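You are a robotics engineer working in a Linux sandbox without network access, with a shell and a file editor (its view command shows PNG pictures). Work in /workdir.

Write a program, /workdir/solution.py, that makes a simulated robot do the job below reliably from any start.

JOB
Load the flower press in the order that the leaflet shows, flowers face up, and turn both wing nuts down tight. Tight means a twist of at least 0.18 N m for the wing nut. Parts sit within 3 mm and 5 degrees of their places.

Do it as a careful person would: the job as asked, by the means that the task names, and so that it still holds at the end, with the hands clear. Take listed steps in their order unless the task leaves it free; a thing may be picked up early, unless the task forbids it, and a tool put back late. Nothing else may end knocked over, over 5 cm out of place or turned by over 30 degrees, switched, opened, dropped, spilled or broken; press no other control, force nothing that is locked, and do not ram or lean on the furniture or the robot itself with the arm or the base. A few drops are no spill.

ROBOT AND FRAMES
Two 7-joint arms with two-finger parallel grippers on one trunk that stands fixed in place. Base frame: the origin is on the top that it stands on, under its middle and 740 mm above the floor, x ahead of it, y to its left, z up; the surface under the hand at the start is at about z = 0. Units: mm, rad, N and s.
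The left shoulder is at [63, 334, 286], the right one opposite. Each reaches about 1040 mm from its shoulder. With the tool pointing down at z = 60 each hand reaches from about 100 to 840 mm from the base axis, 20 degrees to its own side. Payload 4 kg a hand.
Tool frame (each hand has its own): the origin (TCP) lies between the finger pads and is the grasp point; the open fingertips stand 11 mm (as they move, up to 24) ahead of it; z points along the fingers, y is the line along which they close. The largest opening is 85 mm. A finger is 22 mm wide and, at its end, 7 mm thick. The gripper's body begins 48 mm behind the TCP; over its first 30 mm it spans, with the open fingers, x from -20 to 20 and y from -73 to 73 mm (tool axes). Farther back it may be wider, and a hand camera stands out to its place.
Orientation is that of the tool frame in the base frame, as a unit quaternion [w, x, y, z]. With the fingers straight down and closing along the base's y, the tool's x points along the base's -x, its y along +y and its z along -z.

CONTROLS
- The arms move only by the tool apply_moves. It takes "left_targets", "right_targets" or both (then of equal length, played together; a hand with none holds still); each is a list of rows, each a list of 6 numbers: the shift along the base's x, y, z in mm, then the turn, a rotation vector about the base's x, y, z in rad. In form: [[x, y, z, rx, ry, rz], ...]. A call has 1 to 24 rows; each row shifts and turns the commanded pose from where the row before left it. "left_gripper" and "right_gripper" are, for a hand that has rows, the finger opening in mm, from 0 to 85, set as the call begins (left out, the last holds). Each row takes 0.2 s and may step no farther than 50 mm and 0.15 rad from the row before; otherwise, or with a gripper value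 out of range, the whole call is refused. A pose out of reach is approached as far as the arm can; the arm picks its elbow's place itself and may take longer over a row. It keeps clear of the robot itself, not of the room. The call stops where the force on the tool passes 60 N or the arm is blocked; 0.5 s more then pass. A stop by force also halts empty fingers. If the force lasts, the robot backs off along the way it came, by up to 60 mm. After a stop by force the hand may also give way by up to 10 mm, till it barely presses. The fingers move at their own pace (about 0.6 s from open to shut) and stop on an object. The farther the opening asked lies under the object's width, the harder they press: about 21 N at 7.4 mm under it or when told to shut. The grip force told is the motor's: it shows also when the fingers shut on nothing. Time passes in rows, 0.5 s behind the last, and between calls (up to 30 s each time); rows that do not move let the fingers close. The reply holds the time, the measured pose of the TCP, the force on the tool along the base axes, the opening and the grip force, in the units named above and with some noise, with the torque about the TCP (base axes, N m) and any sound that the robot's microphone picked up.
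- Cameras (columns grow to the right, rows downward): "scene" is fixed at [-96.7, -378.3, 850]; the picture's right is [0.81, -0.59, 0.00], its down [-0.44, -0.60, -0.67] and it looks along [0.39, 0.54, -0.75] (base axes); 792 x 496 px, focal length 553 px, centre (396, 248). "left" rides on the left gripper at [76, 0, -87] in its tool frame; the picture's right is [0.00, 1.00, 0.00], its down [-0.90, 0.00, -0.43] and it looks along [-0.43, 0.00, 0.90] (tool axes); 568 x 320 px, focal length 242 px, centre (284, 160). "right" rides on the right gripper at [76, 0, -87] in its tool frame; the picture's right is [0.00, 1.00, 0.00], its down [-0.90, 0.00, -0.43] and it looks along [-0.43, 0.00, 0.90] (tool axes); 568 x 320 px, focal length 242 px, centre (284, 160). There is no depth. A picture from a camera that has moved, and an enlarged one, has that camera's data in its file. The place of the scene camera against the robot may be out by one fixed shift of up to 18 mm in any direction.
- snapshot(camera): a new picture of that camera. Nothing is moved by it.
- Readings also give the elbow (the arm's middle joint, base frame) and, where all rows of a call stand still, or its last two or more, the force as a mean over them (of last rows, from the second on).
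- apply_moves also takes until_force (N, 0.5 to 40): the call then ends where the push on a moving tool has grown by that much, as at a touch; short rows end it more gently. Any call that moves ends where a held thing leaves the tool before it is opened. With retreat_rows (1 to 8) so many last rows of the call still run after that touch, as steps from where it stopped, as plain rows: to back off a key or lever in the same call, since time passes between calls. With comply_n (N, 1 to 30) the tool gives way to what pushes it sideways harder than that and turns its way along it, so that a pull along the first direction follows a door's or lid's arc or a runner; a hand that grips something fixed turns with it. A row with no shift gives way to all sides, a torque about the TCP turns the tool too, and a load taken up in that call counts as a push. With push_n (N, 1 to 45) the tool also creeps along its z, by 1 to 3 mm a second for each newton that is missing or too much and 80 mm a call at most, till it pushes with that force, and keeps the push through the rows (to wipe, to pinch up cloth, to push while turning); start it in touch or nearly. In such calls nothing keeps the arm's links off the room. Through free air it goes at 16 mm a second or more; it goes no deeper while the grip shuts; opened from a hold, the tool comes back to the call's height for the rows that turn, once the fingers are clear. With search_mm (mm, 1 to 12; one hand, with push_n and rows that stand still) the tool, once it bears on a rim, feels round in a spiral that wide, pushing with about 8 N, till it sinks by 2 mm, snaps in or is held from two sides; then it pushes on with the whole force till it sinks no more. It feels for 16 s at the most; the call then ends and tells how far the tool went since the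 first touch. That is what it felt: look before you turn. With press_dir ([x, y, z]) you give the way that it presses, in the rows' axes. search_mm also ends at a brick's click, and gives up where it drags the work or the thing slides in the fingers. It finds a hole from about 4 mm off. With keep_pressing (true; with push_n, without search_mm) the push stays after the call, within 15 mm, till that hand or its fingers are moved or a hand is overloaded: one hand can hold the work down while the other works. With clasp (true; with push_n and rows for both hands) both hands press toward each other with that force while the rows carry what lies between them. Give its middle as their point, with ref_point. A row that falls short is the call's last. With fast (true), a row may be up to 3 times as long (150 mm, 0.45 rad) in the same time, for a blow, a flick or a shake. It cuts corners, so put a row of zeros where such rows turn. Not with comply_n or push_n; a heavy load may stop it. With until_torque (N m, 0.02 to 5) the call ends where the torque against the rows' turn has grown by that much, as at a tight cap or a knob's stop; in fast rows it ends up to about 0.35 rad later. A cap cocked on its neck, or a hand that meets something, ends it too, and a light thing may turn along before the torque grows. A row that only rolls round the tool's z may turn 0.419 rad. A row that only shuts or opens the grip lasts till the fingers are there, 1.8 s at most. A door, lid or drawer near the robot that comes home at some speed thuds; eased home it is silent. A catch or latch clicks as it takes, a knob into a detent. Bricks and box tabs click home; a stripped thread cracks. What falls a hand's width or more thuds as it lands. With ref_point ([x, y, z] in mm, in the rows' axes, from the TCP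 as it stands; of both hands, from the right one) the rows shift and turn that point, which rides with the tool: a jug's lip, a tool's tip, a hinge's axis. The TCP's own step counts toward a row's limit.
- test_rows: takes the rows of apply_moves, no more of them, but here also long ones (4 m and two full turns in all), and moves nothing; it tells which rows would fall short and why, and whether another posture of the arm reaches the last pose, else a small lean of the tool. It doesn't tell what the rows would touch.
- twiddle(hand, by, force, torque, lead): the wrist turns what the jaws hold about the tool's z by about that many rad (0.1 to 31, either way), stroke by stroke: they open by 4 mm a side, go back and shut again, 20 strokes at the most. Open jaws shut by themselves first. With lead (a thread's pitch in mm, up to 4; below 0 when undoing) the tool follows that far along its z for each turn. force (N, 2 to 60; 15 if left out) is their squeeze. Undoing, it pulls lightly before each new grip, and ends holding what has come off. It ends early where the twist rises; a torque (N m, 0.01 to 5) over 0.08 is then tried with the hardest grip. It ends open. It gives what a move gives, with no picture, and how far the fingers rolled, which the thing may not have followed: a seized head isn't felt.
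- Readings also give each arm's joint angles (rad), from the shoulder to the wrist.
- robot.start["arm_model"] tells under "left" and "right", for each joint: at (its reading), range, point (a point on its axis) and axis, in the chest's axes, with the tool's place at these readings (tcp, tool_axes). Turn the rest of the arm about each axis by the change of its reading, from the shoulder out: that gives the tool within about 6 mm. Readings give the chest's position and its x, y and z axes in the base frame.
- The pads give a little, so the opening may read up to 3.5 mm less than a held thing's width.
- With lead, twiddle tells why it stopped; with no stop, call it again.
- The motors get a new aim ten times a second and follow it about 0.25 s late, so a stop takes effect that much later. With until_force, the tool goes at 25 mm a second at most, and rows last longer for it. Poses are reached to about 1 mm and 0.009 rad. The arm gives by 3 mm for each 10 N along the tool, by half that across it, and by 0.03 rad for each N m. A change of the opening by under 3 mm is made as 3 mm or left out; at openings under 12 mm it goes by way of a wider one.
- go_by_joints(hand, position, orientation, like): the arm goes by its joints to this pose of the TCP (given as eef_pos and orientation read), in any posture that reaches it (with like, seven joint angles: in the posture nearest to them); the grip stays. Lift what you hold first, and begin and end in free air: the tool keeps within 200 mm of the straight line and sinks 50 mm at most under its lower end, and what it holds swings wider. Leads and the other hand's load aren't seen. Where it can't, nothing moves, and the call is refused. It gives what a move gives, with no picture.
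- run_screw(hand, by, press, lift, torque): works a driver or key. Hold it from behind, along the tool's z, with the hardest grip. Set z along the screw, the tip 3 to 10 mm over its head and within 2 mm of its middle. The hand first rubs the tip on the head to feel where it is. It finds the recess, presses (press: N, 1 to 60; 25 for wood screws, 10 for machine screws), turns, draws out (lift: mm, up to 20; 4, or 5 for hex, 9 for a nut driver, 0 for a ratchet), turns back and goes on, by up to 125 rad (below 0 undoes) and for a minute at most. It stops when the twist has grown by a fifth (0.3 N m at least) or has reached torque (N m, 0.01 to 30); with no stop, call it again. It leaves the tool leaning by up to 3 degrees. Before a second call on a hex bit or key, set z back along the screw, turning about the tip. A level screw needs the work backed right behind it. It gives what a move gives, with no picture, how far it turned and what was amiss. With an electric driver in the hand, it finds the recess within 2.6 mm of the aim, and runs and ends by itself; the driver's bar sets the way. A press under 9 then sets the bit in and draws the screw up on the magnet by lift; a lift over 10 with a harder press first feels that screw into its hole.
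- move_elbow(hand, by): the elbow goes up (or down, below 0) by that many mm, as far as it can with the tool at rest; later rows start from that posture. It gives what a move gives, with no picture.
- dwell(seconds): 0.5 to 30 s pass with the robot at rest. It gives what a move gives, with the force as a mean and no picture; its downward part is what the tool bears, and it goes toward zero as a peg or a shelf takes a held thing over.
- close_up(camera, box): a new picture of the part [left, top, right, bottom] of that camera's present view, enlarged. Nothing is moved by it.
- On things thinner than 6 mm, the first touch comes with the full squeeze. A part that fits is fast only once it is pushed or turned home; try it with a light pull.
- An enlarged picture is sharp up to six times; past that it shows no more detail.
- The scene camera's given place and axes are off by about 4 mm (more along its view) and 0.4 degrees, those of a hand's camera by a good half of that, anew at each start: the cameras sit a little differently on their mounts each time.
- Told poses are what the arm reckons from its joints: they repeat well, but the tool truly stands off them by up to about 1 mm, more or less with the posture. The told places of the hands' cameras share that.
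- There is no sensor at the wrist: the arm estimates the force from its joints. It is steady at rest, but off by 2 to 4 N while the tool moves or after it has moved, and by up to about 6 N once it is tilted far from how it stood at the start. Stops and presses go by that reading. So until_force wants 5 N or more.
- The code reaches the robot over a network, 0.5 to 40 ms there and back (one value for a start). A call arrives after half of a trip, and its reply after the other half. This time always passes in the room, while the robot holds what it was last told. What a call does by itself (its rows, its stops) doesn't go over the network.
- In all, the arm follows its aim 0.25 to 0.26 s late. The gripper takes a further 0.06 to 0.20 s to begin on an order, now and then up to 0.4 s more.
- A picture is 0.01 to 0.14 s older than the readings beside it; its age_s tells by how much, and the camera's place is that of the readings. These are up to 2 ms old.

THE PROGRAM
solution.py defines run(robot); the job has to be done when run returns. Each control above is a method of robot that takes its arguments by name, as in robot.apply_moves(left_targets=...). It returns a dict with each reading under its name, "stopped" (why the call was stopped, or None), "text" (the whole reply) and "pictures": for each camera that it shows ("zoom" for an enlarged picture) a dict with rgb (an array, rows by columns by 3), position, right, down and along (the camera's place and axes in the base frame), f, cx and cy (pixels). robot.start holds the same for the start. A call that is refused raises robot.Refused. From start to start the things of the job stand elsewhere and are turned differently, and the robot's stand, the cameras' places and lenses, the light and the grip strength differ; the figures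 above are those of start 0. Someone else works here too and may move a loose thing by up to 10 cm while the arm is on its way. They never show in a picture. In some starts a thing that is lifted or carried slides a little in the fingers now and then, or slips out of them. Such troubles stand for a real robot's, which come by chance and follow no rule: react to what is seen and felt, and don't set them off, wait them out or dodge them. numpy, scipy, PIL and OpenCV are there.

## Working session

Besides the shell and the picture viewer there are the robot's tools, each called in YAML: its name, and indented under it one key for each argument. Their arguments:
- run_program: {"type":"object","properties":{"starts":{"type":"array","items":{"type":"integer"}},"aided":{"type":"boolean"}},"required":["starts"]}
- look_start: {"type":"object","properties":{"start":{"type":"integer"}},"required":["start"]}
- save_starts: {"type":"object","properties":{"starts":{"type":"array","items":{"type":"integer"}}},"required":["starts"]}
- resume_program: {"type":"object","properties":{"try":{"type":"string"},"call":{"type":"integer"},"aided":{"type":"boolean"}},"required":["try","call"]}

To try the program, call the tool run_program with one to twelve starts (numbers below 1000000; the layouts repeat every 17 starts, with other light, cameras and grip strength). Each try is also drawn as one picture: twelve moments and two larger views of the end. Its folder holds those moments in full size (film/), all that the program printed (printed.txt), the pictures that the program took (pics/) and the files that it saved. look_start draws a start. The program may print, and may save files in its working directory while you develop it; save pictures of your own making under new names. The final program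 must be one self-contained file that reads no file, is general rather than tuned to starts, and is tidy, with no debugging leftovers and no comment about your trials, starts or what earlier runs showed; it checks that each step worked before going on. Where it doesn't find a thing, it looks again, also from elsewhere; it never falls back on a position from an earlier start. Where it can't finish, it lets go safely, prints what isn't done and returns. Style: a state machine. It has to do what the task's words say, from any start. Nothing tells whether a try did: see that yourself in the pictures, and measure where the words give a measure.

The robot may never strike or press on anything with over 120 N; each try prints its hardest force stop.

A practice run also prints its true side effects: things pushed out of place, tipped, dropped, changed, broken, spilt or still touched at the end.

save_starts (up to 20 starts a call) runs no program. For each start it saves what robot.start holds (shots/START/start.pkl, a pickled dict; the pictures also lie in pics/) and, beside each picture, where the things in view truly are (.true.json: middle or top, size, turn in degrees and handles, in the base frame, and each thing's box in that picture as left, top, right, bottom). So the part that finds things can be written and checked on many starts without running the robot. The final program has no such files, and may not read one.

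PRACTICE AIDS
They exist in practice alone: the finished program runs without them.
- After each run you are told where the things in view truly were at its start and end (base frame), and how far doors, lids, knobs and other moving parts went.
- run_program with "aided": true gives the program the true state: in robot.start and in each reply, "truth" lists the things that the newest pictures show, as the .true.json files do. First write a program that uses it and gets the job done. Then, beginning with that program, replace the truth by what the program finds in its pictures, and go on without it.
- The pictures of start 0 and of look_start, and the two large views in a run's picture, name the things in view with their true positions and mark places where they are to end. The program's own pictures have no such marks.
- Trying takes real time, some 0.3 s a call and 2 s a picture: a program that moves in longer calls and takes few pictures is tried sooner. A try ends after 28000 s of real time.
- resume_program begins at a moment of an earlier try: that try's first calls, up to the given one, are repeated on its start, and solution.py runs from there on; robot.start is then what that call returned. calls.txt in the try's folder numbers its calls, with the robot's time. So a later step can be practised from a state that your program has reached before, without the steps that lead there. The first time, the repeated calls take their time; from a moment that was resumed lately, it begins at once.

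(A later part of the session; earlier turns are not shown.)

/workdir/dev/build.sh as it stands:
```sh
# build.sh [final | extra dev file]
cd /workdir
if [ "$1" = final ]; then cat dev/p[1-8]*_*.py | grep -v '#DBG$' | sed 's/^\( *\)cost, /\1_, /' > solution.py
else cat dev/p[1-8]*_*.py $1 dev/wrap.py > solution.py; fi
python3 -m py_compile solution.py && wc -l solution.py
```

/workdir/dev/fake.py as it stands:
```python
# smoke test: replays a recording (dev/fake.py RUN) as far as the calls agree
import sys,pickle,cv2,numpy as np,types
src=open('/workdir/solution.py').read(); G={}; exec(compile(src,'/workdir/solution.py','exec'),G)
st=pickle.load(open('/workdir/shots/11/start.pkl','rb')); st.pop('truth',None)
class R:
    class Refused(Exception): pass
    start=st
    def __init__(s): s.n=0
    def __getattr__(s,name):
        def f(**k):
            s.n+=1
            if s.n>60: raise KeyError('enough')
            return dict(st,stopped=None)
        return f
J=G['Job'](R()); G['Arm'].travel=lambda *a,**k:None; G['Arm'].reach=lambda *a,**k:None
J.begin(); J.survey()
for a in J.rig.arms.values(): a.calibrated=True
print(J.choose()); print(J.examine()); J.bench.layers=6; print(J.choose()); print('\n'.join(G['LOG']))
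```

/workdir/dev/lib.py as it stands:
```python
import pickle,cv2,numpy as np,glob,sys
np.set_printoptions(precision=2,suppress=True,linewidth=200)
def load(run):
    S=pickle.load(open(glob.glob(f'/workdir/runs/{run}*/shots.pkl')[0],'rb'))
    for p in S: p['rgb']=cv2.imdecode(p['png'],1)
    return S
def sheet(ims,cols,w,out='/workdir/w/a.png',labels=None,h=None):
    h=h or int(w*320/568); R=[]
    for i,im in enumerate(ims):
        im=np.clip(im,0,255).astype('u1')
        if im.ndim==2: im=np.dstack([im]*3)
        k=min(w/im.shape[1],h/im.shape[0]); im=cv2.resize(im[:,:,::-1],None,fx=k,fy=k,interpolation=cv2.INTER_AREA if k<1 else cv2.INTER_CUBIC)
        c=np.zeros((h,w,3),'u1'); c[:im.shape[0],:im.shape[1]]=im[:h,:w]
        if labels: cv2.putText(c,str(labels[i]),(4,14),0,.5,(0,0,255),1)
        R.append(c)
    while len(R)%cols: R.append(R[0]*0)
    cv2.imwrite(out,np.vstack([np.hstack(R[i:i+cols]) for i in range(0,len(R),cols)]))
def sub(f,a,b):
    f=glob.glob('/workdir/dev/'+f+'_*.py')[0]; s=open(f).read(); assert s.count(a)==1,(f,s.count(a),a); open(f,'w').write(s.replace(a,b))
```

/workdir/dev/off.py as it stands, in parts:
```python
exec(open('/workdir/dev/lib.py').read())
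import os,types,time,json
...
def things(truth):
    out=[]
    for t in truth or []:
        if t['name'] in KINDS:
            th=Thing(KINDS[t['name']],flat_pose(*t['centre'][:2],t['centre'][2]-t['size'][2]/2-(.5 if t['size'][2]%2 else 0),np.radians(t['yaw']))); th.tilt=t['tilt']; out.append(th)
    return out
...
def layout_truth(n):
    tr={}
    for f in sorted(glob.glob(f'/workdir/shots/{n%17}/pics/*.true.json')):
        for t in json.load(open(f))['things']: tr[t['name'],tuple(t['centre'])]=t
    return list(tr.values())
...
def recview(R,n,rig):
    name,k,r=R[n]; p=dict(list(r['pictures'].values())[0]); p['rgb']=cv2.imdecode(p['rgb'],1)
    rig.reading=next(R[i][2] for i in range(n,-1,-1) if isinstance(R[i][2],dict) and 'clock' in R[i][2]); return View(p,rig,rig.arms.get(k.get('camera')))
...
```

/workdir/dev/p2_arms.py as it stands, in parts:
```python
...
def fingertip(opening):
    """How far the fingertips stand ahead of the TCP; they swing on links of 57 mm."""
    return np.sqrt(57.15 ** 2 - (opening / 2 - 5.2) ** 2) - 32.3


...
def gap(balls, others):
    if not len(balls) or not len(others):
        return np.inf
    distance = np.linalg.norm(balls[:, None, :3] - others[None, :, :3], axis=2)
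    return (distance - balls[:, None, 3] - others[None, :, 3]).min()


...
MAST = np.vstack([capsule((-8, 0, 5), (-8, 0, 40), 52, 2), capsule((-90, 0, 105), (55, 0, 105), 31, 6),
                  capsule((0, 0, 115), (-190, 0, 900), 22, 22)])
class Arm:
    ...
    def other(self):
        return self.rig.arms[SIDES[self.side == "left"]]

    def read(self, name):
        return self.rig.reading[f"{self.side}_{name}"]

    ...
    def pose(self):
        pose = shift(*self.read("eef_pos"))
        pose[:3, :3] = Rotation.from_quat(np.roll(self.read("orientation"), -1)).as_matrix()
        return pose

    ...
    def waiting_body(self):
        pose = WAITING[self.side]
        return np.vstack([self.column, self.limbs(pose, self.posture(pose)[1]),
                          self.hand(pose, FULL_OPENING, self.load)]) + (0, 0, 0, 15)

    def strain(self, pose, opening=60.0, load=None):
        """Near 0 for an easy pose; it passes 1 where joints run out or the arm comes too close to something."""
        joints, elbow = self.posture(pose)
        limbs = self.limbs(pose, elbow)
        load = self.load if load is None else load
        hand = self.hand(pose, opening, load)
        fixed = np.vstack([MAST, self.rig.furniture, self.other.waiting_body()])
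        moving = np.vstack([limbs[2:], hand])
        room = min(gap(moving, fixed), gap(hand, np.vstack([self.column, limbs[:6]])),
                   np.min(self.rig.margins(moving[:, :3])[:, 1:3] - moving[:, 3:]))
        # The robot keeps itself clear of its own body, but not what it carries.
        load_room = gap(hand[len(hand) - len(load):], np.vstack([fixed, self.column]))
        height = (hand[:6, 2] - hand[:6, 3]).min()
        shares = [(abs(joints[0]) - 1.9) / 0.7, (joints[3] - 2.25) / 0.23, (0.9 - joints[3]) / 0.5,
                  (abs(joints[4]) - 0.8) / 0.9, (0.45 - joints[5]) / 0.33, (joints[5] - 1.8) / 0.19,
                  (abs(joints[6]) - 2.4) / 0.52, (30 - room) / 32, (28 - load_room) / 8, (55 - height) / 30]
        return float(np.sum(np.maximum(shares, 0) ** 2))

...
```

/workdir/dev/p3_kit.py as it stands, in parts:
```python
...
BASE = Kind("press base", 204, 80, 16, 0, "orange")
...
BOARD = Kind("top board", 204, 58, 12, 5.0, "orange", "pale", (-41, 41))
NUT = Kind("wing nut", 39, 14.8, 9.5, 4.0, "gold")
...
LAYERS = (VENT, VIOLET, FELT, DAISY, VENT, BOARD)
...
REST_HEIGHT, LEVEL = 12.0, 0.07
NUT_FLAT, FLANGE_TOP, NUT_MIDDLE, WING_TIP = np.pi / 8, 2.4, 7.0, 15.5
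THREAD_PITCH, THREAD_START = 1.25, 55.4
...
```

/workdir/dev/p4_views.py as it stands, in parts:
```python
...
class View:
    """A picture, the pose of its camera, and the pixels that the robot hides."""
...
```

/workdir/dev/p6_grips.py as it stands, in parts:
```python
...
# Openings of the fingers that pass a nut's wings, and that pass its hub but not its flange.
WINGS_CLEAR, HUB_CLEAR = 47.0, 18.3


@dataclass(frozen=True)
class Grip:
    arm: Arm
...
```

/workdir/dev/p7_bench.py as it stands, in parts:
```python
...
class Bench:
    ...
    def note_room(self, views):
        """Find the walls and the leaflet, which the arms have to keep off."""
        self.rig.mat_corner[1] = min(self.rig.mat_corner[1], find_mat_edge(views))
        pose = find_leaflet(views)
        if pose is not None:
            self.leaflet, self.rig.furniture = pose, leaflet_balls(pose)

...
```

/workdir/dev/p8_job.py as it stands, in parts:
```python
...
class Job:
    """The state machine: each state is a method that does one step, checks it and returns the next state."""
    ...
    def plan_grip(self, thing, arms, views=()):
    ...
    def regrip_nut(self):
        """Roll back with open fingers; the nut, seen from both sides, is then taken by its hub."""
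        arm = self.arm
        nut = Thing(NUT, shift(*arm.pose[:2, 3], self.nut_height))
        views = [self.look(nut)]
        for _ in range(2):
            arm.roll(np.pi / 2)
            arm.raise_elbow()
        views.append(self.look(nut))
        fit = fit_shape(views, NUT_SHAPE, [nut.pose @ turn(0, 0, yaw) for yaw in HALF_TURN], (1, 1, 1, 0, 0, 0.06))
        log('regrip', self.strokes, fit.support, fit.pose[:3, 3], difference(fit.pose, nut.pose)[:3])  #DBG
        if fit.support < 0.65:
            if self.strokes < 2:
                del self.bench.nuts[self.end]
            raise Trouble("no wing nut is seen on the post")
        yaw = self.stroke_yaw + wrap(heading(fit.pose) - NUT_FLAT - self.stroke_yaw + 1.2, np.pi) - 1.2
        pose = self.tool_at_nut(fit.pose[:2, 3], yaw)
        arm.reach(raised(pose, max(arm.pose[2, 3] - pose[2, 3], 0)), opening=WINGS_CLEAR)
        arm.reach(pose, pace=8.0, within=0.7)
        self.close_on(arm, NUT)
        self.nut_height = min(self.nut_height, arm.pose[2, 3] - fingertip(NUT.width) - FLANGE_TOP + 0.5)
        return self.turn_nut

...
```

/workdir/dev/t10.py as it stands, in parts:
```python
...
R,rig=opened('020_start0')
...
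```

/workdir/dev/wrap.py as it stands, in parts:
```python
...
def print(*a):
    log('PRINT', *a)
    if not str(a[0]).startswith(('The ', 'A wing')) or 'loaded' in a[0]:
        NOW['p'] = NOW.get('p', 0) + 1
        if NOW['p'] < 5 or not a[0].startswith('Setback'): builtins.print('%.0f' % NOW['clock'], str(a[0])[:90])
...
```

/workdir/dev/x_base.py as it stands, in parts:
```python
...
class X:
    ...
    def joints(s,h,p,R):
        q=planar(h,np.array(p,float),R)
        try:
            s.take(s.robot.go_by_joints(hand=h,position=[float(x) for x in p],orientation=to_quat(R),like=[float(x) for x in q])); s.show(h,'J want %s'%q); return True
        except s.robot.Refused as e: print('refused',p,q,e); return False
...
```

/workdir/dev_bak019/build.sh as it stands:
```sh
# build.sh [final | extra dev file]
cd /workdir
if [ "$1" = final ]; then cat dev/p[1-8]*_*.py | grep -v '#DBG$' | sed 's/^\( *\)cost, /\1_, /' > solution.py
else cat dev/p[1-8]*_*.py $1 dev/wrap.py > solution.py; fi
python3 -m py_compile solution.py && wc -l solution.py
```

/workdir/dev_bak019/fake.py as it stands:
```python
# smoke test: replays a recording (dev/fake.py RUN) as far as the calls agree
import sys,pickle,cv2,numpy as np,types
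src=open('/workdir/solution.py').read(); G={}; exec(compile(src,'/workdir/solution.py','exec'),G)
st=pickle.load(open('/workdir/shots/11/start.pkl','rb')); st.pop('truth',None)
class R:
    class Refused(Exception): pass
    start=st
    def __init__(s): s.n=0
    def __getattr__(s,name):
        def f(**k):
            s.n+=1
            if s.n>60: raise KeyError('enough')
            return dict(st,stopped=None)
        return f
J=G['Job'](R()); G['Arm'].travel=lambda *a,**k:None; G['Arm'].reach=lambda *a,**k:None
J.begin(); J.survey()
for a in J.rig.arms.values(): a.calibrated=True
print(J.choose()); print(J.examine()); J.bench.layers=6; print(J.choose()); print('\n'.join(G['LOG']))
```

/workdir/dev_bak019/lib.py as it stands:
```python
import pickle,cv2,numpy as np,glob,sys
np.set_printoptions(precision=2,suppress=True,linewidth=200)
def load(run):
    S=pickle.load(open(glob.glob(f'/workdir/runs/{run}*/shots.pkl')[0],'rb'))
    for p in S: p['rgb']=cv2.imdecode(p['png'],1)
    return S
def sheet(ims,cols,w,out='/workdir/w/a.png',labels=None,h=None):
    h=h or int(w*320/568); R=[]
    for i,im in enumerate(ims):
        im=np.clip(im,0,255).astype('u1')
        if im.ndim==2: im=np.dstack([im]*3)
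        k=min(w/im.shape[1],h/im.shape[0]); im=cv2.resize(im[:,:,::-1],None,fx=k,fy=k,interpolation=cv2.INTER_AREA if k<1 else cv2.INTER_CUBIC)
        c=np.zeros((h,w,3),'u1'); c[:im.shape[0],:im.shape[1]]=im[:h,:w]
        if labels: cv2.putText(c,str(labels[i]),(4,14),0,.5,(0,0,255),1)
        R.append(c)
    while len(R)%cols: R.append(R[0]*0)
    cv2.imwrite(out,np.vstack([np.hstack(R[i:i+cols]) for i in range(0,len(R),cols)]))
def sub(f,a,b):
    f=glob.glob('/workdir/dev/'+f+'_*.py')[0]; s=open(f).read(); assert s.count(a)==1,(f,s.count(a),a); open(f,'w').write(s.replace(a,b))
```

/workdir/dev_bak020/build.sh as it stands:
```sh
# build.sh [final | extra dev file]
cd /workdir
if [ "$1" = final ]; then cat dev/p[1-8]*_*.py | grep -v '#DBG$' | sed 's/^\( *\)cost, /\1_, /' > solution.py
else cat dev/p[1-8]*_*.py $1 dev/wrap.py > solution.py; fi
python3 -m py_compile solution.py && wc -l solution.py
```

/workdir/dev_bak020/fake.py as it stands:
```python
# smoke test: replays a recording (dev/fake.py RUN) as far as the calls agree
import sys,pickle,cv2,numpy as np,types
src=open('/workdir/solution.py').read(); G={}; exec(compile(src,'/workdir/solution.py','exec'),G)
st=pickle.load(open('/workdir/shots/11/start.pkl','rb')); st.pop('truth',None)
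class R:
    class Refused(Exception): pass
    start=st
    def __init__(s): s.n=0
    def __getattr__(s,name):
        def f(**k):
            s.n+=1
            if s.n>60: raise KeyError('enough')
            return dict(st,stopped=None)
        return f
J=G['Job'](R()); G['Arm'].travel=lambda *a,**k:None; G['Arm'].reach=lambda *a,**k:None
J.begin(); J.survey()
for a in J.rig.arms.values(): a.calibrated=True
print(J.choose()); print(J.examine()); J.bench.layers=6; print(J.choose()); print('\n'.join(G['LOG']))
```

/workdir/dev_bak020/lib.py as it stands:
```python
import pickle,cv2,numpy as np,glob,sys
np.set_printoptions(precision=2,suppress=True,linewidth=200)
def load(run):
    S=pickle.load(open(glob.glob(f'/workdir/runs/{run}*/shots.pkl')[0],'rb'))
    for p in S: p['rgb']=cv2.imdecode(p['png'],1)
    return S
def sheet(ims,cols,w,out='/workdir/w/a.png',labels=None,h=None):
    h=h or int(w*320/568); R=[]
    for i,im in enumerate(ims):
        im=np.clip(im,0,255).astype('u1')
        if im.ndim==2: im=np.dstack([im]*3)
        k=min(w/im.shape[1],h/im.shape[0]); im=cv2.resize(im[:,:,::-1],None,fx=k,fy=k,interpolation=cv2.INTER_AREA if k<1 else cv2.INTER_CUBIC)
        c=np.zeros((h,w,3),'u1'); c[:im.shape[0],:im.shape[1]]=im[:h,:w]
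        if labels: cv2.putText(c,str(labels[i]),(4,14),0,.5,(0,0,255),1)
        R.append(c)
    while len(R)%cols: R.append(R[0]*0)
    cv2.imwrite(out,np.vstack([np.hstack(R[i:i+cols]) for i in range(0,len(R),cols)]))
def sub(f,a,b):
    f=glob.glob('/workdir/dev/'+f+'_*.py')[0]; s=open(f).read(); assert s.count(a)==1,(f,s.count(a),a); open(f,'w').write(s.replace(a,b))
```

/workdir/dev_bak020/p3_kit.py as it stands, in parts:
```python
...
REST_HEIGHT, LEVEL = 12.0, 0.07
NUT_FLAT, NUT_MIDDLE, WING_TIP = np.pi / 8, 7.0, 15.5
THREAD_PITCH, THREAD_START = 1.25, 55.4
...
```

```bash
cd /workdir && python3 - <<'E'
exec(open('dev/lib.py').read())
sub('p8',"arm.pose[2, 3] - fingertip(NUT.width) - FLANGE_TOP + 0.5)","arm.pose[2, 3] - ON_FLANGE)")
sub('p3',"NUT_FLAT, FLANGE_TOP, NUT_MIDDLE, WING_TIP = np.pi / 8, 2.4, 7.0, 15.5","NUT_FLAT, NUT_MIDDLE, WING_TIP = np.pi / 8, 7.0, 15.5")
sub('p6',"""WINGS_CLEAR, HUB_CLEAR = 47.0, 18.3
""","""WINGS_CLEAR, HUB_CLEAR = 47.0, 18.3

# How high the TCP stands over a nut's underside when the fingertips bear on its flange.
ON_FLANGE = 25.5
""")
sub('p2',"""        fixed = np.vstack([MAST, self.rig.furniture, self.other.waiting_body()])
""","""        other = self.other.waiting_body()
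        fixed = np.vstack([MAST, self.rig.furniture, other])
""")
sub('p2',"""(abs(joints[6]) - 2.4) / 0.52, (30 - room) / 32, (28 - load_room) / 8, (55 - height) / 30]""",
"""(abs(joints[6]) - 2.4) / 0.52, (30 - room) / 32, (45 - gap(moving, other)) / 25,
                  (28 - load_room) / 8, (55 - height) / 30]""")
E
grep -n FLANGE_TOP dev/p*.py; cat dev/t10.py; cat dev/t9.py | head -40
```

```text
exec(open('/workdir/dev/off.py').read())
import collections
res=collections.defaultdict(list)
for run in RUNS:
    S,rig=open_run(run)
    for p in S[::3]:
        v=view(p,rig); T=things(v.truth)
        if not T: continue
        F=find_layers(v)
        for t in T:
            if t.kind.spots and t.tilt<5 and t.place[2]<14 and v.covers(t):
                f=[x for x in F if x.kind is t.kind and np.linalg.norm((x.place-t.place)[:2])<30]
                res[t.kind.name,p['cam']=='scene'].append((max([x.likeness for x in f],default=0),face_shown([v],t.kind,f[0].pose) if f else -1))
        for x in F:
            if x.kind is VIOLET and not any(t.kind is VIOLET and np.linalg.norm((x.place-t.place)[:2])<60 for t in T): res['false violet',0].append((x.likeness,x.place[0]))
for k,a in res.items():
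    a=np.array(a); print(k,len(a),'score',np.percentile(a[:,0],[0,5,25,50,100]),'shown',np.percentile(a[:,1],[0,5,25,50,100]))
R,rig=opened('020_start0')
for n in (133,134,135,138,142,144):
    if R[n][0]!='snapshot': continue
    v=recview(R,n,rig); print(n,[(t.kind.name[:4],t.place[:2].round(),round(np.degrees(heading(t.pose))),round(t.likeness,2)) for t in find_layers(v) if t.kind.colour=='pale' and t.place[0]<230], face_shown([v],VIOLET,flat_pose(192.1,173.4,17,np.radians(133.5))))
exec(open('/workdir/dev/off.py').read())
R=[]
for run in RUNS:
    S,rig=open_run(run); V=[view(p,rig) for p in S[:3]]; L=find_leaflet(V)
    T=[t for t in things(layout_truth(int(run.split('start')[1])))+[t for v in V for t in things(v.truth)] if t.kind is NUT]
    for v in V:
        v=v.without(leaflet_solid(L))
        for t in find_nuts(v):
            P=t.place+(0,0,7)+np.vstack([circle(12)*r for r in(4,6,8)]); lab=v.colours_at(P); tn=v.sample(v.tones,v.project(P))
            ring=v.colours_at(t.place+(0,0,7)+np.vstack([circle(24)*r for r in(17,25)]))
            R.append([min(np.linalg.norm(t.place-o.place) for o in T)<30,t.likeness,np.mean(lab==LABEL['gold']),*np.median(tn,0),np.mean(ring==LABEL['beech']),np.mean(ring==LABEL['pink']),np.mean(ring==LABEL['mat'])])
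R=np.array(R)
print(np.percentile(R[R[:,0]>0],[0,10,50,90,100],axis=0)); print(np.percentile(R[R[:,0]==0],[0,5,50,95,100],axis=0)); F=R[(R[:,0]==0)&(R[:,2]>.5)]; print(len(F),F[np.argsort(F[:,4])][:14])
```

```bash
cd /workdir && cat > dev/plan17.py <<'E'
exec(open('/workdir/dev/off.py').read())
for n in map(int,sys.argv[1:]):
    st=pickle.load(open(f'/workdir/shots/{n}/start.pkl','rb'))
    job=Job(types.SimpleNamespace(start=st)); b=job.bench; rig=job.rig
    b.note_room([View(p,rig,rig.arms.get(c)) for c,p in st['pictures'].items()])
    T=things(layout_truth(n)); 
    U=[]
    for t in T:
        if not any(t.kind is u.kind and np.linalg.norm(t.place-u.place)<10 for u in U): U.append(t)
    B=[t for t in U if t.kind is BASE]
    if not B: print(n,'no base'); continue
    b.press=B[0].pose; b.press[2,3]=0; b.loose=[t for t in U if t.kind is not BASE]
    out=[]
    for t in b.loose:
        b.layers=6 if t.kind is NUT else LAYERS.index(t.kind)
        if t.kind is NUT: t.pose[2,3]=0
        elif t.kind is not BOARD: t.pose[2,3]=12
        c=[job.plan_grip(t,[a])[0] for a in rig.arms.values()]
        out.append('%s %s%.1f'%(t.kind.name[:3],'LR'[int(np.argmin(c))],min(c)))
    print(n,b.press[:2,3].round(),' | '.join(out),flush=True)
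E
(python3 dev/plan17.py 0 1 2 3 4 5 6 7 8 > w/pa.txt 2>&1 & python3 dev/plan17.py 9 10 11 12 13 14 15 16 > w/pb.txt 2>&1; wait); cat w/pa.txt w/pb.txt
```

```text
0 [193. 173.] ven R0.4 | vio R2.9 | fel L2.8 | dai R0.7 | ven R1.3 | top R1.2 | win R0.5 | win R0.4
1 [341.  76.] ven R0.5 | vio R0.8 | fel L0.5 | dai R0.6 | ven R1.0 | top R0.5 | win R0.4 | win R0.5
2 [341. 146.] ven R0.5 | vio R2.5 | fel L0.7 | dai R0.5 | ven R1.5 | top R0.5 | win R0.4 | win L0.4
3 [328.  64.] ven R0.5 | vio R1.2 | fel L0.6 | dai R0.6 | ven R1.1 | top R0.5 | win R0.4 | win L1.0
4 [377. -30.] ven R0.4 | vio R0.6 | fel R0.7 | dai R0.8 | ven R0.5 | top R0.4 | win L0.5 | win R2.2
5 [323. 128.] ven R0.5 | vio R1.9 | fel L0.7 | dai R0.7 | ven L1.4 | top R0.5 | win R0.6 | win R0.5
6 [341.  76.] ven L1.1 | vio R0.9 | fel L0.5 | dai L1.0 | ven R1.1 | top R0.6 | win R0.5 | win L0.4
7 [341.  76.] ven R0.7 | vio R0.8 | fel L0.4 | dai L1.6 | ven L1.1 | top R0.4 | win R0.4 | win L0.5
8 [377. -30.] ven R0.5 | vio R0.6 | fel R0.8 | dai R0.8 | ven R0.6 | top R0.5 | win L0.4 | win R0.4
9 [341.  76.] ven R0.5 | vio R0.8 | fel L0.5 | dai R1.0 | ven R1.1 | top R1.2 | win L0.5 | win L0.5
10 [341. 146.] ven R1.0 | vio R1.8 | fel L0.6 | dai L1.0 | ven R1.5 | top R0.5 | win L0.7 | win R0.8
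11 [299. -19.] ven R0.5 | vio R0.6 | fel L0.7 | dai R1.3 | ven R0.6 | top R0.5 | win R0.5 | win L0.5
12 [341. 146.] ven R0.5 | vio R3.5 | fel L0.8 | dai R0.5 | ven R1.1 | top R0.7 | win R0.4 | win R1.9
13 [341.  76.] ven L1.1 | vio R0.9 | fel L0.5 | dai L1.5 | ven R1.0 | top R0.7 | win R0.7 | win R0.6
14 [341. 146.] ven R2.6 | vio R1.7 | fel L0.6 | dai L1.0 | ven R1.4 | top R1.1 | win R0.6 | win L0.5
15 [124.  59.] ven R1.6 | vio R1.4 | fel L2.1 | dai R1.9 | ven R2.1 | top R1.6 | win R0.5 | win R0.5
16 [333. 142.] ven R0.5 | vio R1.1 | fel L0.6 | dai R0.6 | ven L1.1 | top R0.5 | win L0.6 | win R0.4
```

```bash
cd /workdir && sh dev/build.sh && python3 dev/fake.py 2>&1 | tail -5; cp -r dev dev_bak022
```

```text
2059 solution.py
   0    0 sight press False [301.11 -20.16   0.  ]
   0    0 survey [301.11 -20.16   0.  ] ('felt', [375.0, 295.0], 1.0, True) ('top ', [495.0, -245.0], 1.0, True) ('vent', [409.0, -274.0], 1.0, True) ('dais', [324.0, -295.0], 1.0, True) ('vent', [290.0, 258.0], 0.85, True) ('viol', [209.0, 219.0], 0.85, True) ('wing', [168.0, 122.0], 0.85, True) ('wing', [149.0, -73.0], 0.85, True)
   0    0 choose vent card [ 408.6  -274.27   10.  ] True 0.51 right 0 0 0 68
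   0    0 measure vent card 0.99 0.41 [ 407.25 -274.11   15.72] [103.56   0.28] True
   0    0 choose wing nut [167.69 121.83   0.  ] True 0.85 right 0 2.75 0 40
```

run_program:
  starts: [17,32,19,22,24,26,29,33,20,28,31,21]

```text
start 17: the program ran to its end; ended at 1637 s after 1351 calls; force stops 0; side effects: none; picture: runs/022_start17/film.png
truly, at the start (base frame, mm): press base middle [193.0, 173.0, 30.0], turned 134.0 degrees; vent card middle [383.0, -128.0, 14.0], turned -67.0 degrees; violet blotter middle [176.0, 389.0, 14.0], turned -58.0 degrees; felt pad middle [324.0, 484.0, 14.0], turned -58.0 degrees; daisy blotter middle [302.0, -163.0, 14.0], turned -67.0 degrees; vent card middle [250.0, 437.0, 14.0], turned -58.0 degrees; top board middle [477.0, -197.0, 26.0], turned -87.0 degrees; wing nut middle [128.0, 93.0, 11.0], turned -70.0 degrees; wing nut middle [249.0, 1.0, 11.0], turned -29.0 degrees; flower press leaflet middle [607.0, 185.0, 133.0], turned -82.0 degrees; slatted rest middle [383.0, -128.0, 6.0], turned -67.0 degrees; slatted rest middle [250.0, 437.0, 6.0], turned -58.0 degrees
truly, at the end (base frame, mm): press base middle [190.0, 169.0, 30.0], turned 131.0 degrees; vent card middle [189.0, 169.0, 18.0], turned -50.0 degrees; violet blotter middle [190.0, 169.0, 22.0], turned -49.0 degrees; felt pad middle [189.0, 169.0, 26.0], turned -49.0 degrees; daisy blotter middle [190.0, 169.0, 30.0], turned 130.0 degrees; vent card middle [190.0, 168.0, 34.0], turned -49.0 degrees; top board middle [190.0, 170.0, 53.0], turned 130.0 degrees; wing nut middle [344.0, 78.0, 11.0], turned 150.0 degrees; wing nut middle [242.0, 108.0, 58.0], turned 125.0 degrees
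786 Setback: the left hand has no way there: it found no way there; nothing moved
890 Setback: the left hand falls short by 40 mm
956 Setback: the left hand falls short by 43 mm
1065 Setback: the left hand falls short by 40 mm
1632 Giving up: 'pick' keeps failing.
1637 Not done: a wing nut is not tight.

start 32: the program ran to its end; ended at 1171 s after 1064 calls; force stops 0; side effects: none; picture: runs/022_start32/film.png
truly, at the start (base frame, mm): press base middle [124.0, 59.0, 30.0], turned -41.0 degrees; vent card middle [372.0, -157.0, 14.0], turned -101.0 degrees; violet blotter middle [214.0, 379.0, 14.0], turned -57.0 degrees; felt pad middle [362.0, 474.0, 14.0], turned -57.0 degrees; daisy blotter middle [286.0, -142.0, 14.0], turned -100.0 degrees; vent card middle [288.0, 426.0, 14.0], turned -57.0 degrees; top board middle [449.0, -168.0, 29.0], turned 67.0 degrees; wing nut middle [204.0, 125.0, 11.0], turned 107.0 degrees; wing nut middle [264.0, 60.0, 11.0], turned -39.0 degrees; flower press leaflet middle [615.0, 200.0, 133.0], turned -79.0 degrees; slatted rest middle [373.0, -158.0, 6.0], turned -100.0 degrees; slatted rest middle [288.0, 426.0, 6.0], turned -57.0 degrees
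truly, at the end (base frame, mm): press base middle [113.0, 40.0, 30.0], turned -38.0 degrees; vent card middle [113.0, 39.0, 18.0], turned 141.0 degrees; violet blotter middle [113.0, 40.0, 22.0], turned -39.0 degrees; felt pad middle [112.0, 40.0, 26.0], turned -38.0 degrees; daisy blotter middle [113.0, 40.0, 30.0], turned 141.0 degrees; top board middle [113.0, 41.0, 53.0], turned 142.0 degrees; wing nut middle [50.0, 89.0, 58.0], turned 125.0 degrees; wing nut middle [175.0, -10.0, 58.0], turned -49.0 degrees
1171 The press is loaded and both wing nuts are tight.

start 19: the program ran to its end; ended at 1120 s after 1065 calls; force stops 0; side effects: none; picture: runs/022_start19/film.png
truly, at the start (base frame, mm): press base middle [341.0, 146.0, 30.0], turned -79.0 degrees; vent card middle [424.0, -114.0, 14.0], turned -84.0 degrees; violet blotter middle [186.0, 400.0, 14.0], turned -62.0 degrees; felt pad middle [341.0, 484.0, 14.0], turned -62.0 degrees; daisy blotter middle [336.0, -123.0, 14.0], turned -84.0 degrees; vent card middle [264.0, 442.0, 14.0], turned -62.0 degrees; top board middle [560.0, -105.0, 25.0], turned 130.0 degrees; wing nut middle [182.0, 83.0, 11.0], turned 151.0 degrees; wing nut middle [214.0, -16.0, 11.0], turned 72.0 degrees; slatted rest middle [424.0, -114.0, 6.0], turned -84.0 degrees; flower press leaflet middle [615.0, 199.0, 133.0], turned -79.0 degrees; slatted rest middle [264.0, 442.0, 6.0], turned -62.0 degrees
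truly, at the end (base frame, mm): press base middle [334.0, 148.0, 30.0], turned -84.0 degrees; vent card middle [333.0, 147.0, 18.0], turned 96.0 degrees; violet blotter middle [334.0, 147.0, 22.0], turned -84.0 degrees; felt pad middle [333.0, 147.0, 26.0], turned 96.0 degrees; vent card middle [333.0, 148.0, 34.0], turned -84.0 degrees; top board middle [334.0, 147.0, 53.0], turned 96.0 degrees; wing nut middle [343.0, 68.0, 58.0], turned 104.0 degrees; wing nut middle [325.0, 227.0, 58.0], turned 121.0 degrees
1120 The press is loaded and both wing nuts are tight.

start 22: the program ran to its end; ended at 1127 s after 1083 calls; force stops 0; side effects: none; picture: runs/022_start22/film.png
truly, at the start (base frame, mm): press base middle [323.0, 128.0, 30.0], turned -81.0 degrees; vent card middle [401.0, -136.0, 14.0], turned -84.0 degrees; violet blotter middle [198.0, 458.0, 14.0], turned -91.0 degrees; felt pad middle [374.0, 453.0, 14.0], turned -91.0 degrees; daisy blotter middle [313.0, -145.0, 14.0], turned -84.0 degrees; vent card middle [286.0, 455.0, 14.0], turned -91.0 degrees; top board middle [541.0, -203.0, 27.0], turned 110.0 degrees; wing nut middle [184.0, 194.0, 11.0], turned -169.0 degrees; wing nut middle [172.0, 102.0, 11.0], turned 116.0 degrees; slatted rest middle [401.0, -136.0, 6.0], turned -84.0 degrees; flower press leaflet middle [615.0, 200.0, 133.0], turned -79.0 degrees; slatted rest middle [286.0, 455.0, 6.0], turned -91.0 degrees
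truly, at the end (base frame, mm): press base middle [313.0, 126.0, 30.0], turned -86.0 degrees; vent card middle [313.0, 126.0, 18.0], turned 94.0 degrees; violet blotter middle [314.0, 127.0, 22.0], turned -86.0 degrees; felt pad middle [314.0, 126.0, 26.0], turned -86.0 degrees; daisy blotter middle [314.0, 126.0, 30.0], turned 94.0 degrees; top board middle [313.0, 125.0, 53.0], turned 94.0 degrees; wing nut middle [319.0, 46.0, 58.0], turned -70.0 degrees; wing nut middle [307.0, 205.0, 58.0], turned 120.0 degrees; slatted rest middle [286.0, 456.0, 6.0], turned -91.0 degrees
1127 The press is loaded and both wing nuts are tight.

start 24: the program ran to its end; ended at 1203 s after 1154 calls; force stops 0; side effects: none; picture: runs/022_start24/film.png
truly, at the start (base frame, mm): press base middle [341.0, 76.0, 30.0], turned -79.0 degrees; vent card middle [355.0, -239.0, 14.0], turned -76.0 degrees; violet blotter middle [259.0, 350.0, 14.0], turned -66.0 degrees; felt pad middle [420.0, 422.0, 14.0], turned -66.0 degrees; daisy blotter middle [269.0, -260.0, 14.0], turned -76.0 degrees; vent card middle [339.0, 386.0, 14.0], turned -66.0 degrees; top board middle [479.0, -209.0, 29.0], turned -33.0 degrees; wing nut middle [182.0, 152.0, 11.0], turned 27.0 degrees; wing nut middle [211.0, -46.0, 11.0], turned 123.0 degrees; slatted rest middle [355.0, -239.0, 6.0], turned -76.0 degrees; flower press leaflet middle [615.0, 129.0, 133.0], turned -79.0 degrees; slatted rest middle [339.0, 386.0, 6.0], turned -66.0 degrees
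truly, at the end (base frame, mm): press base middle [333.0, 78.0, 30.0], turned -90.0 degrees; vent card middle [333.0, 77.0, 18.0], turned 90.0 degrees; violet blotter middle [332.0, 78.0, 22.0], turned -90.0 degrees; felt pad middle [333.0, 79.0, 26.0], turned 90.0 degrees; daisy blotter middle [333.0, 78.0, 30.0], turned -90.0 degrees; top board middle [333.0, 79.0, 53.0], turned -90.0 degrees; wing nut middle [334.0, 158.0, 58.0], turned 99.0 degrees; wing nut middle [333.0, -2.0, 58.0], turned 179.0 degrees; teal letter middle [136.0, 657.0, 42.0], turned -83.0 degrees; slatted rest middle [355.0, -239.0, 6.0], turned -76.0 degrees
371 Setback: the wing nut is not where it seemed to be
1203 The press is loaded and both wing nuts are tight.

start 26: the program ran to its end; ended at 1071 s after 1040 calls; force stops 0; side effects: none; picture: runs/022_start26/film.png
truly, at the start (base frame, mm): press base middle [341.0, 76.0, 30.0], turned -79.0 degrees; vent card middle [405.0, -208.0, 14.0], turned -74.0 degrees; violet blotter middle [240.0, 350.0, 14.0], turned -67.0 degrees; felt pad middle [402.0, 418.0, 14.0], turned -67.0 degrees; daisy blotter middle [320.0, -231.0, 14.0], turned -74.0 degrees; vent card middle [321.0, 384.0, 14.0], turned -67.0 degrees; top board middle [492.0, -260.0, 27.0], turned -82.0 degrees; wing nut middle [216.0, -63.0, 11.0], turned -88.0 degrees; wing nut middle [160.0, -36.0, 11.0], turned 153.0 degrees; flower press leaflet middle [615.0, 129.0, 133.0], turned -79.0 degrees; slatted rest middle [405.0, -208.0, 6.0], turned -74.0 degrees; slatted rest middle [321.0, 384.0, 6.0], turned -67.0 degrees
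truly, at the end (base frame, mm): press base middle [336.0, 80.0, 30.0], turned -81.0 degrees; vent card middle [336.0, 80.0, 18.0], turned -81.0 degrees; violet blotter middle [336.0, 82.0, 22.0], turned -81.0 degrees; felt pad middle [336.0, 81.0, 26.0], turned 98.0 degrees; daisy blotter middle [337.0, 80.0, 30.0], turned 99.0 degrees; top board middle [337.0, 80.0, 53.0], turned -81.0 degrees; wing nut middle [324.0, 160.0, 58.0], turned 21.0 degrees; wing nut middle [348.0, 1.0, 58.0], turned -180.0 degrees
1071 The press is loaded and both wing nuts are tight.

start 29: the program ran to its end; ended at 1099 s after 1034 calls; force stops 0; side effects: none; picture: runs/022_start29/film.png
truly, at the start (base frame, mm): press base middle [341.0, 146.0, 30.0], turned -79.0 degrees; vent card middle [448.0, -144.0, 14.0], turned -89.0 degrees; violet blotter middle [188.0, 386.0, 14.0], turned -72.0 degrees; felt pad middle [355.0, 441.0, 14.0], turned -72.0 degrees; daisy blotter middle [361.0, -148.0, 14.0], turned -87.0 degrees; vent card middle [272.0, 414.0, 14.0], turned -72.0 degrees; top board middle [585.0, -224.0, 25.0], turned -17.0 degrees; wing nut middle [182.0, 66.0, 11.0], turned -28.0 degrees; wing nut middle [121.0, 46.0, 11.0], turned 155.0 degrees; slatted rest middle [449.0, -144.0, 6.0], turned -87.0 degrees; flower press leaflet middle [615.0, 200.0, 133.0], turned -79.0 degrees; slatted rest middle [272.0, 414.0, 6.0], turned -72.0 degrees
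truly, at the end (base frame, mm): press base middle [329.0, 144.0, 30.0], turned -86.0 degrees; vent card middle [329.0, 143.0, 18.0], turned 95.0 degrees; violet blotter middle [329.0, 144.0, 22.0], turned -85.0 degrees; felt pad middle [329.0, 144.0, 26.0], turned 95.0 degrees; vent card middle [330.0, 144.0, 34.0], turned -86.0 degrees; top board middle [328.0, 144.0, 53.0], turned 94.0 degrees; wing nut middle [335.0, 64.0, 58.0], turned -71.0 degrees; wing nut middle [323.0, 224.0, 58.0], turned 120.0 degrees
1099 The press is loaded and both wing nuts are tight.

start 33: the program ran to its end; ended at 1059 s after 938 calls; force stops 0; side effects: none; picture: runs/022_start33/film.png
truly, at the start (base frame, mm): press base middle [333.0, 142.0, 30.0], turned -84.0 degrees; vent card middle [425.0, -119.0, 14.0], turned -76.0 degrees; violet blotter middle [223.0, 433.0, 14.0], turned -86.0 degrees; felt pad middle [398.0, 445.0, 14.0], turned -86.0 degrees; daisy blotter middle [340.0, -141.0, 14.0], turned -76.0 degrees; vent card middle [311.0, 439.0, 14.0], turned -86.0 degrees; top board middle [558.0, -115.0, 28.0], turned -37.0 degrees; wing nut middle [192.0, -44.0, 11.0], turned -172.0 degrees; wing nut middle [147.0, 133.0, 11.0], turned 38.0 degrees; slatted rest middle [425.0, -119.0, 6.0], turned -76.0 degrees; flower press leaflet middle [615.0, 200.0, 133.0], turned -79.0 degrees; slatted rest middle [311.0, 439.0, 6.0], turned -86.0 degrees
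truly, at the end (base frame, mm): press base middle [332.0, 141.0, 30.0], turned -89.0 degrees; vent card middle [331.0, 141.0, 18.0], turned -89.0 degrees; violet blotter middle [331.0, 140.0, 22.0], turned -89.0 degrees; felt pad middle [331.0, 140.0, 26.0], turned 91.0 degrees; daisy blotter middle [332.0, 142.0, 30.0], turned 90.0 degrees; top board middle [331.0, 141.0, 53.0], turned 90.0 degrees; wing nut middle [333.0, 61.0, 58.0], turned 178.0 degrees; wing nut middle [44.0, 237.0, 6.0], turned 160.0 degrees
400 Setback: the right hand stopped in row 1 (right hand): the held thing left the tool
432 Setback: the fingers did not close on the wing nut as they should
472 Setback: the left hand stopped in row 5 (left hand): the held thing left the tool
1011 Setback: the right hand has no way there: it found no way there; nothing moved
1042 Giving up: 'recover' keeps failing.
1059 Not done: a wing nut is not tight.

start 20: the program ran to its end; ended at 1121 s after 1049 calls; force stops 0; side effects: none; picture: runs/022_start20/film.png
truly, at the start (base frame, mm): press base middle [328.0, 64.0, 30.0], turned -85.0 degrees; vent card middle [445.0, -205.0, 14.0], turned -93.0 degrees; violet blotter middle [220.0, 375.0, 14.0], turned -85.0 degrees; felt pad middle [396.0, 390.0, 14.0], turned -85.0 degrees; daisy blotter middle [357.0, -200.0, 14.0], turned -93.0 degrees; vent card middle [308.0, 382.0, 14.0], turned -85.0 degrees; top board middle [536.0, -301.0, 26.0], turned 58.0 degrees; wing nut middle [143.0, 146.0, 11.0], turned 176.0 degrees; wing nut middle [125.0, -65.0, 11.0], turned -105.0 degrees; flower press leaflet middle [615.0, 129.0, 133.0], turned -79.0 degrees; slatted rest middle [445.0, -205.0, 6.0], turned -93.0 degrees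; slatted rest middle [308.0, 382.0, 6.0], turned -85.0 degrees
truly, at the end (base frame, mm): press base middle [314.0, 66.0, 30.0], turned -95.0 degrees; vent card middle [314.0, 66.0, 18.0], turned 85.0 degrees; violet blotter middle [315.0, 66.0, 22.0], turned -95.0 degrees; felt pad middle [315.0, 67.0, 26.0], turned 85.0 degrees; top board middle [315.0, 67.0, 53.0], turned 85.0 degrees; wing nut middle [321.0, 146.0, 58.0], turned -87.0 degrees; wing nut middle [308.0, -13.0, 58.0], turned 175.0 degrees; teal letter middle [137.0, 657.0, 42.0], turned -83.0 degrees
1121 The press is loaded and both wing nuts are tight.

start 28: the program ran to its end; ended at 1094 s after 1033 calls; force stops 0; side effects: none; picture: runs/022_start28/film.png
truly, at the start (base frame, mm): press base middle [299.0, -19.0, 30.0], turned -65.0 degrees; vent card middle [406.0, -274.0, 14.0], turned -76.0 degrees; violet blotter middle [215.0, 222.0, 14.0], turned -63.0 degrees; felt pad middle [373.0, 301.0, 14.0], turned -63.0 degrees; daisy blotter middle [320.0, -296.0, 14.0], turned -76.0 degrees; vent card middle [294.0, 261.0, 14.0], turned -63.0 degrees; top board middle [491.0, -253.0, 29.0], turned -76.0 degrees; wing nut middle [174.0, 127.0, 11.0], turned 102.0 degrees; wing nut middle [156.0, -65.0, 11.0], turned -50.0 degrees; flower press leaflet middle [615.0, 58.0, 133.0], turned -79.0 degrees; slatted rest middle [294.0, 261.0, 6.0], turned -63.0 degrees; slatted rest middle [406.0, -274.0, 6.0], turned -76.0 degrees
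truly, at the end (base frame, mm): press base middle [295.0, -18.0, 30.0], turned -66.0 degrees; vent card middle [296.0, -18.0, 18.0], turned -66.0 degrees; violet blotter middle [295.0, -17.0, 22.0], turned -66.0 degrees; felt pad middle [295.0, -17.0, 26.0], turned 114.0 degrees; daisy blotter middle [296.0, -18.0, 30.0], turned -67.0 degrees; top board middle [296.0, -17.0, 53.0], turned -67.0 degrees; wing nut middle [327.0, -91.0, 58.0], turned 96.0 degrees; wing nut middle [264.0, 56.0, 58.0], turned 1.0 degrees; wooden bird middle [295.0, 659.0, 22.0], turned -67.0 degrees; pink letter middle [200.0, 680.0, 42.0], turned -73.0 degrees
1094 The press is loaded and both wing nuts are tight.

start 31: the program ran to its end; ended at 1118 s after 1074 calls; force stops 0; side effects: none; picture: runs/022_start31/film.png
truly, at the start (base frame, mm): press base middle [341.0, 146.0, 30.0], turned -79.0 degrees; vent card middle [308.0, -157.0, 14.0], turned -72.0 degrees; violet blotter middle [195.0, 423.0, 14.0], turned -72.0 degrees; felt pad middle [362.0, 478.0, 14.0], turned -72.0 degrees; daisy blotter middle [224.0, -184.0, 14.0], turned -72.0 degrees; vent card middle [278.0, 450.0, 14.0], turned -72.0 degrees; top board middle [379.0, -154.0, 29.0], turned 107.0 degrees; wing nut middle [173.0, 74.0, 11.0], turned 40.0 degrees; wing nut middle [238.0, 32.0, 11.0], turned -95.0 degrees; flower press leaflet middle [615.0, 200.0, 133.0], turned -79.0 degrees; slatted rest middle [308.0, -157.0, 6.0], turned -72.0 degrees; slatted rest middle [278.0, 450.0, 6.0], turned -72.0 degrees
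truly, at the end (base frame, mm): press base middle [338.0, 148.0, 30.0], turned -82.0 degrees; violet blotter middle [338.0, 148.0, 22.0], turned -82.0 degrees; felt pad middle [339.0, 148.0, 26.0], turned 97.0 degrees; daisy blotter middle [338.0, 149.0, 30.0], turned -83.0 degrees; vent card middle [338.0, 147.0, 18.0], turned -82.0 degrees; top board middle [338.0, 147.0, 53.0], turned 98.0 degrees; wing nut middle [349.0, 69.0, 58.0], turned 90.0 degrees; wing nut middle [327.0, 228.0, 58.0], turned -68.0 degrees
721 Setback: the fingers did not close on the wing nut as they should
1118 The press is loaded and both wing nuts are tight.

start 21: the program ran to its end; ended at 1119 s after 1047 calls; force stops 0; side effects: none; picture: runs/022_start21/film.png
truly, at the start (base frame, mm): press base middle [377.0, -30.0, 30.0], turned -79.0 degrees; vent card middle [423.0, -334.0, 14.0], turned -60.0 degrees; violet blotter middle [178.0, 197.0, 14.0], turned -60.0 degrees; felt pad middle [331.0, 284.0, 14.0], turned -60.0 degrees; daisy blotter middle [347.0, -378.0, 14.0], turned -60.0 degrees; vent card middle [254.0, 240.0, 14.0], turned -60.0 degrees; top board middle [475.0, -272.0, 29.0], turned 134.0 degrees; wing nut middle [230.0, -144.0, 11.0], turned 113.0 degrees; wing nut middle [296.0, -221.0, 11.0], turned 47.0 degrees; slatted rest middle [423.0, -334.0, 6.0], turned -60.0 degrees; flower press leaflet middle [650.0, 23.0, 133.0], turned -79.0 degrees; slatted rest middle [254.0, 240.0, 6.0], turned -60.0 degrees
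truly, at the end (base frame, mm): press base middle [373.0, -30.0, 30.0], turned -87.0 degrees; vent card middle [372.0, -30.0, 18.0], turned -87.0 degrees; violet blotter middle [373.0, -30.0, 22.0], turned -86.0 degrees; felt pad middle [372.0, -30.0, 26.0], turned -87.0 degrees; daisy blotter middle [373.0, -30.0, 30.0], turned -86.0 degrees; top board middle [373.0, -30.0, 53.0], turned 94.0 degrees; wing nut middle [377.0, -110.0, 58.0], turned -178.0 degrees; wing nut middle [368.0, 49.0, 58.0], turned 99.0 degrees; pink letter middle [235.0, 645.0, 42.0], turned -73.0 degrees; teal letter middle [172.0, 551.0, 42.0], turned -83.0 degrees; wooden bird middle [331.0, 623.0, 22.0], turned -67.0 degrees
310 Setback: the wing nut is not where it seemed to be
1119 The press is loaded and both wing nuts are tight.
```

```bash
cd /workdir; awk '$2>690' runs/022_start17/log.txt | grep -v ' press ' | cut -c1-210 | head -120
```

```text
 644  711 stroke 11 [ 0.13  0.07  0.12  0.08  0.07  0.14  0.11  0.    0.03 -0.01  0.03  0.05  0.03  0.02  0.08  0.07 -0.01  0.    0.01 -0.03  0.03  0.    0.12  0.1   0.14  0.24] turned -0.01 F [-0.2, -0.9, 28.9
 648  715 STATE regrip_nut
 652  720 regrip 12 0.77 [243.16 109.09  48.53] [-0.54 -0.61 -0.37]
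 659  726 STOP apply_moves stopped in row 5 (right hand): the force on the tool changed by as much as was asked; the commanded pose now lies on the row's line, as far along as t
 659  726 flange 79.00 73.50 17.90 [-1.5, -0.5, 1.5]
 660  727 STATE turn_nut
 668  732 stroke 12 [0.3  0.38 0.52] turned 0.00 F [-4.2, -9.0, 31.7] 15.10 [243.1 109.   73.9] base 0.05 h 48.80
 672  736 STATE count_nut
 673  737 PRINT A wing nut is tight.
 673  737 STATE choose
 673  737 choose wing nut [130.88  93.96   0.  ] True 11.66 left 0 2.75 0 40
 673  737 STATE examine
 690  760 measure wing nut 0.86 0.00 [127.75  92.52   0.  ] [109.58   0.  ] True
 690  760 STATE pick
 690  760 pick 11.14 0 2.75 0 40
 694  766 measure wing nut 0.86 0.00 [127.83  92.48   0.  ] [109.66   0.  ] True
 696  769 down -0.21 0.68
 698  772 STOP apply_moves stopped in row 5 (left hand): the force on the tool changed by as much as was asked; the commanded pose now lies on the row's line, as far along as th
 698  772 flange 29.50 25.00 18.80 [0.0, 2.4, 2.2]
 701  775 nut hold 0.80 [-1.26  0.09 26.1   1.  ]
 701  775 hold 0.80 0.00 0.44 [ 0.44 -0.31  0.    0.    0.    0.  ]
 701  775 STATE bring_nut
 701  775 stroke plan 8.31 0.79 1
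 707  786 REFUSED go_by_joints it found no way there; nothing moved
 707  786 PRINT Setback: the left hand has no way there: it found no way there; nothing moved
 707  786 STATE recover
 707  786 STATE put_back
 713  799 STOP apply_moves stopped in row 18 (left hand): the force on the tool changed by as much as was asked; the commanded pose now lies on the row's line, as far along as t
 714  801 STATE survey
 729  817 survey [190.54 170.53   0.82] ('wing', [233.0, -11.0], 0.86, True) ('wing', [193.0, 180.0], 0.58, True)
 729  817 STATE choose
 729  817 choose wing nut [233.36 -11.11   0.  ] True 9.15 left 0 2.75 0 40
 729  817 STATE examine
 756  847 measure wing nut 0.91 0.00 [231.33  -9.61   0.  ] [90.29  0.  ] True
 756  847 STATE pick
 756  847 pick 8.79 0 -0.39 0 40
 775  873 measure wing nut 0.89 0.00 [231.22  -9.93   0.  ] [90.  0.] True
 777  876 down -0.21 1.06
 779  879 STOP apply_moves stopped in row 5 (left hand): the force on the tool changed by as much as was asked; the commanded pose now lies on the row's line, as far along as th
 779  879 flange 30.00 26.00 18.50 [1.2, 0.5, 0.3]
 782  882 nut hold 0.95 [-0.26  0.32 26.7   1.  ]
 782  882 hold 0.95 0.00 1.39 [-0.5  -0.88  0.    0.   -0.   -0.03]
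 782  882 STATE bring_nut
 782  882 stroke plan 8.31 0.79 1
 789  890 PRINT Setback: the left hand falls short by 40 mm
 789  890 STATE recover
 789  890 STATE put_back
 794  903 STATE survey
 807  916 survey [190.54 170.53   0.82] ('wing', [320.0, 41.0], 0.97, True) ('wing', [195.0, 181.0], 0.53, True)
 807  916 STATE choose
 807  916 choose wing nut [319.91  40.7    0.  ] True 8.93 left 0 -0.39 0 40
 807  916 STATE examine
 823  935 measure wing nut 0.92 0.00 [318.55  39.93   0.  ] [1.43 0.  ] True
 823  935 STATE pick
 823  935 pick 8.80 0 -0.39 0 40
 827  939 measure wing nut 0.91 0.00 [318.55  40.     0.  ] [1.43 0.  ] True
 829  942 down 0.49 0.71
 831  944 STOP apply_moves stopped in row 4 (left hand): the force on the tool changed by as much as was asked; the commanded pose now lies on the row's line, as far along as th
 831  944 flange 30.20 26.30 18.50 [1.1, 0.2, 0.7]
 834  947 nut hold 0.76 [-0.64 -0.36 26.7   1.  ]
 834  947 hold 0.76 0.00 0.58 [-0.5  -0.31  0.   -0.    0.   -0.01]
 834  947 STATE bring_nut
 834  947 stroke plan 8.31 0.79 1
 842  956 PRINT Setback: the left hand falls short by 43 mm
 842  956 STATE recover
 842  956 STATE put_back
 850  972 STATE survey
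 871  995 survey [190.54 170.53   0.82] ('wing', [235.0, -12.0], 0.85, True) ('wing', [194.0, 182.0], 0.75, True)
 871  995 STATE choose
 871  995 choose wing nut [234.54 -12.25   0.  ] True 10.58 left 0 2.75 0 32
 871  995 STATE examine
 896 1024 measure wing nut 0.91 0.00 [230.34 -10.43   0.  ] [91.22  0.  ] True
 896 1024 STATE pick
 896 1024 pick 10.18 0 -0.39 0 32
 914 1048 measure wing nut 0.90 0.00 [230.19 -10.67   0.  ] [90.72  0.  ] True
 917 1052 down -0.31 0.56
 919 1054 STOP apply_moves stopped in row 5 (left hand): the force on the tool changed by as much as was asked; the commanded pose now lies on the row's line, as far along as th
 919 1054 flange 29.30 26.10 17.90 [0.3, 0.0, 1.6]
 922 1057 nut hold 0.94 [-0.73  0.23 26.7   1.  ]
 922 1057 hold 0.94 0.00 0.88 [-0.75 -0.12  0.   -0.   -0.   -0.02]
 922 1057 STATE bring_nut
 922 1057 stroke plan 8.31 0.79 1
 929 1065 PRINT Setback: the left hand falls short by 40 mm
 929 1065 STATE recover
 929 1065 STATE put_back
 934 1076 STATE survey
 948 1091 survey [190.54 170.53   0.82] ('wing', [318.0, 39.0], 0.9, True) ('wing', [194.0, 181.0], 0.5, True)
 948 1091 STATE choose
 948 1091 choose wing nut [317.79  38.62   0.  ] True 10.53 left 0 -0.39 0 32
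 948 1091 STATE examine
 964 1110 measure wing nut 0.92 0.00 [318.2  39.9   0. ] [1.07 0.  ] True
 964 1110 STATE pick
 964 1110 pick 10.28 0 -0.39 0 32
 969 1114 measure wing nut 0.91 0.00 [318.1   39.97   0.  ] [0.72 0.  ] True
 972 1118 down 0.39 0.67
 974 1121 STOP apply_moves stopped in row 5 (left hand): the force on the tool changed by as much as was asked; the commanded pose now lies on the row's line, as far along as th
 974 1121 flange 30.10 25.60 18.50 [-0.4, -0.1, 1.9]
 977 1123 nut hold 0.75 [-1.12 -0.31 26.9   1.  ]
 977 1123 hold 0.75 0.00 0.97 [-0.5   0.56 -0.    0.    0.   -0.02]
 977 1123 STATE bring_nut
 977 1123 stroke plan 8.31 0.79 1
 985 1132 PRINT Setback: the left hand falls short by 42 mm
 985 1132 STATE recover
 985 1132 STATE put_back
 996 1152 STATE survey
1005 1162 survey [190.54 170.53   0.82] ('wing', [232.0, -13.0], 0.83, True) ('wing', [194.0, 182.0], 0.5, True)
1005 1162 STATE choose
1005 1162 choose wing nut [232.35 -12.57   0.  ] True 12.15 left 0 2.75 0 26
1005 1162 STATE examine
1021 1182 measure wing nut 0.92 0.00 [230.33 -10.59   0.  ] [92.15  0.  ] True
1021 1182 STATE pick
1021 1182 pick 11.69 0 -0.39 0 26
1031 1197 measure wing nut 0.91 0.00 [230.36 -10.68   0.  ] [91.65  0.  ] True
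1033 1200 down 0.19 1.12
1035 1202 STOP apply_moves stopped in row 5 (left hand): the force on the tool changed by as much as was asked; the commanded pose now lies on the row's line, as far along as th
1035 1202 flange 30.20 25.50 18.50 [0.7, 1.7, -0.2]
1038 1204 nut hold 0.94 [ 0.32  0.3  26.    1.  ]
1038 1204 hold 0.94 0.00 0.40 [-0.19  0.    0.   -0.   -0.   -0.02]
1038 1204 STATE bring_nut
1038 1204 stroke plan 8.31 0.79 1
```

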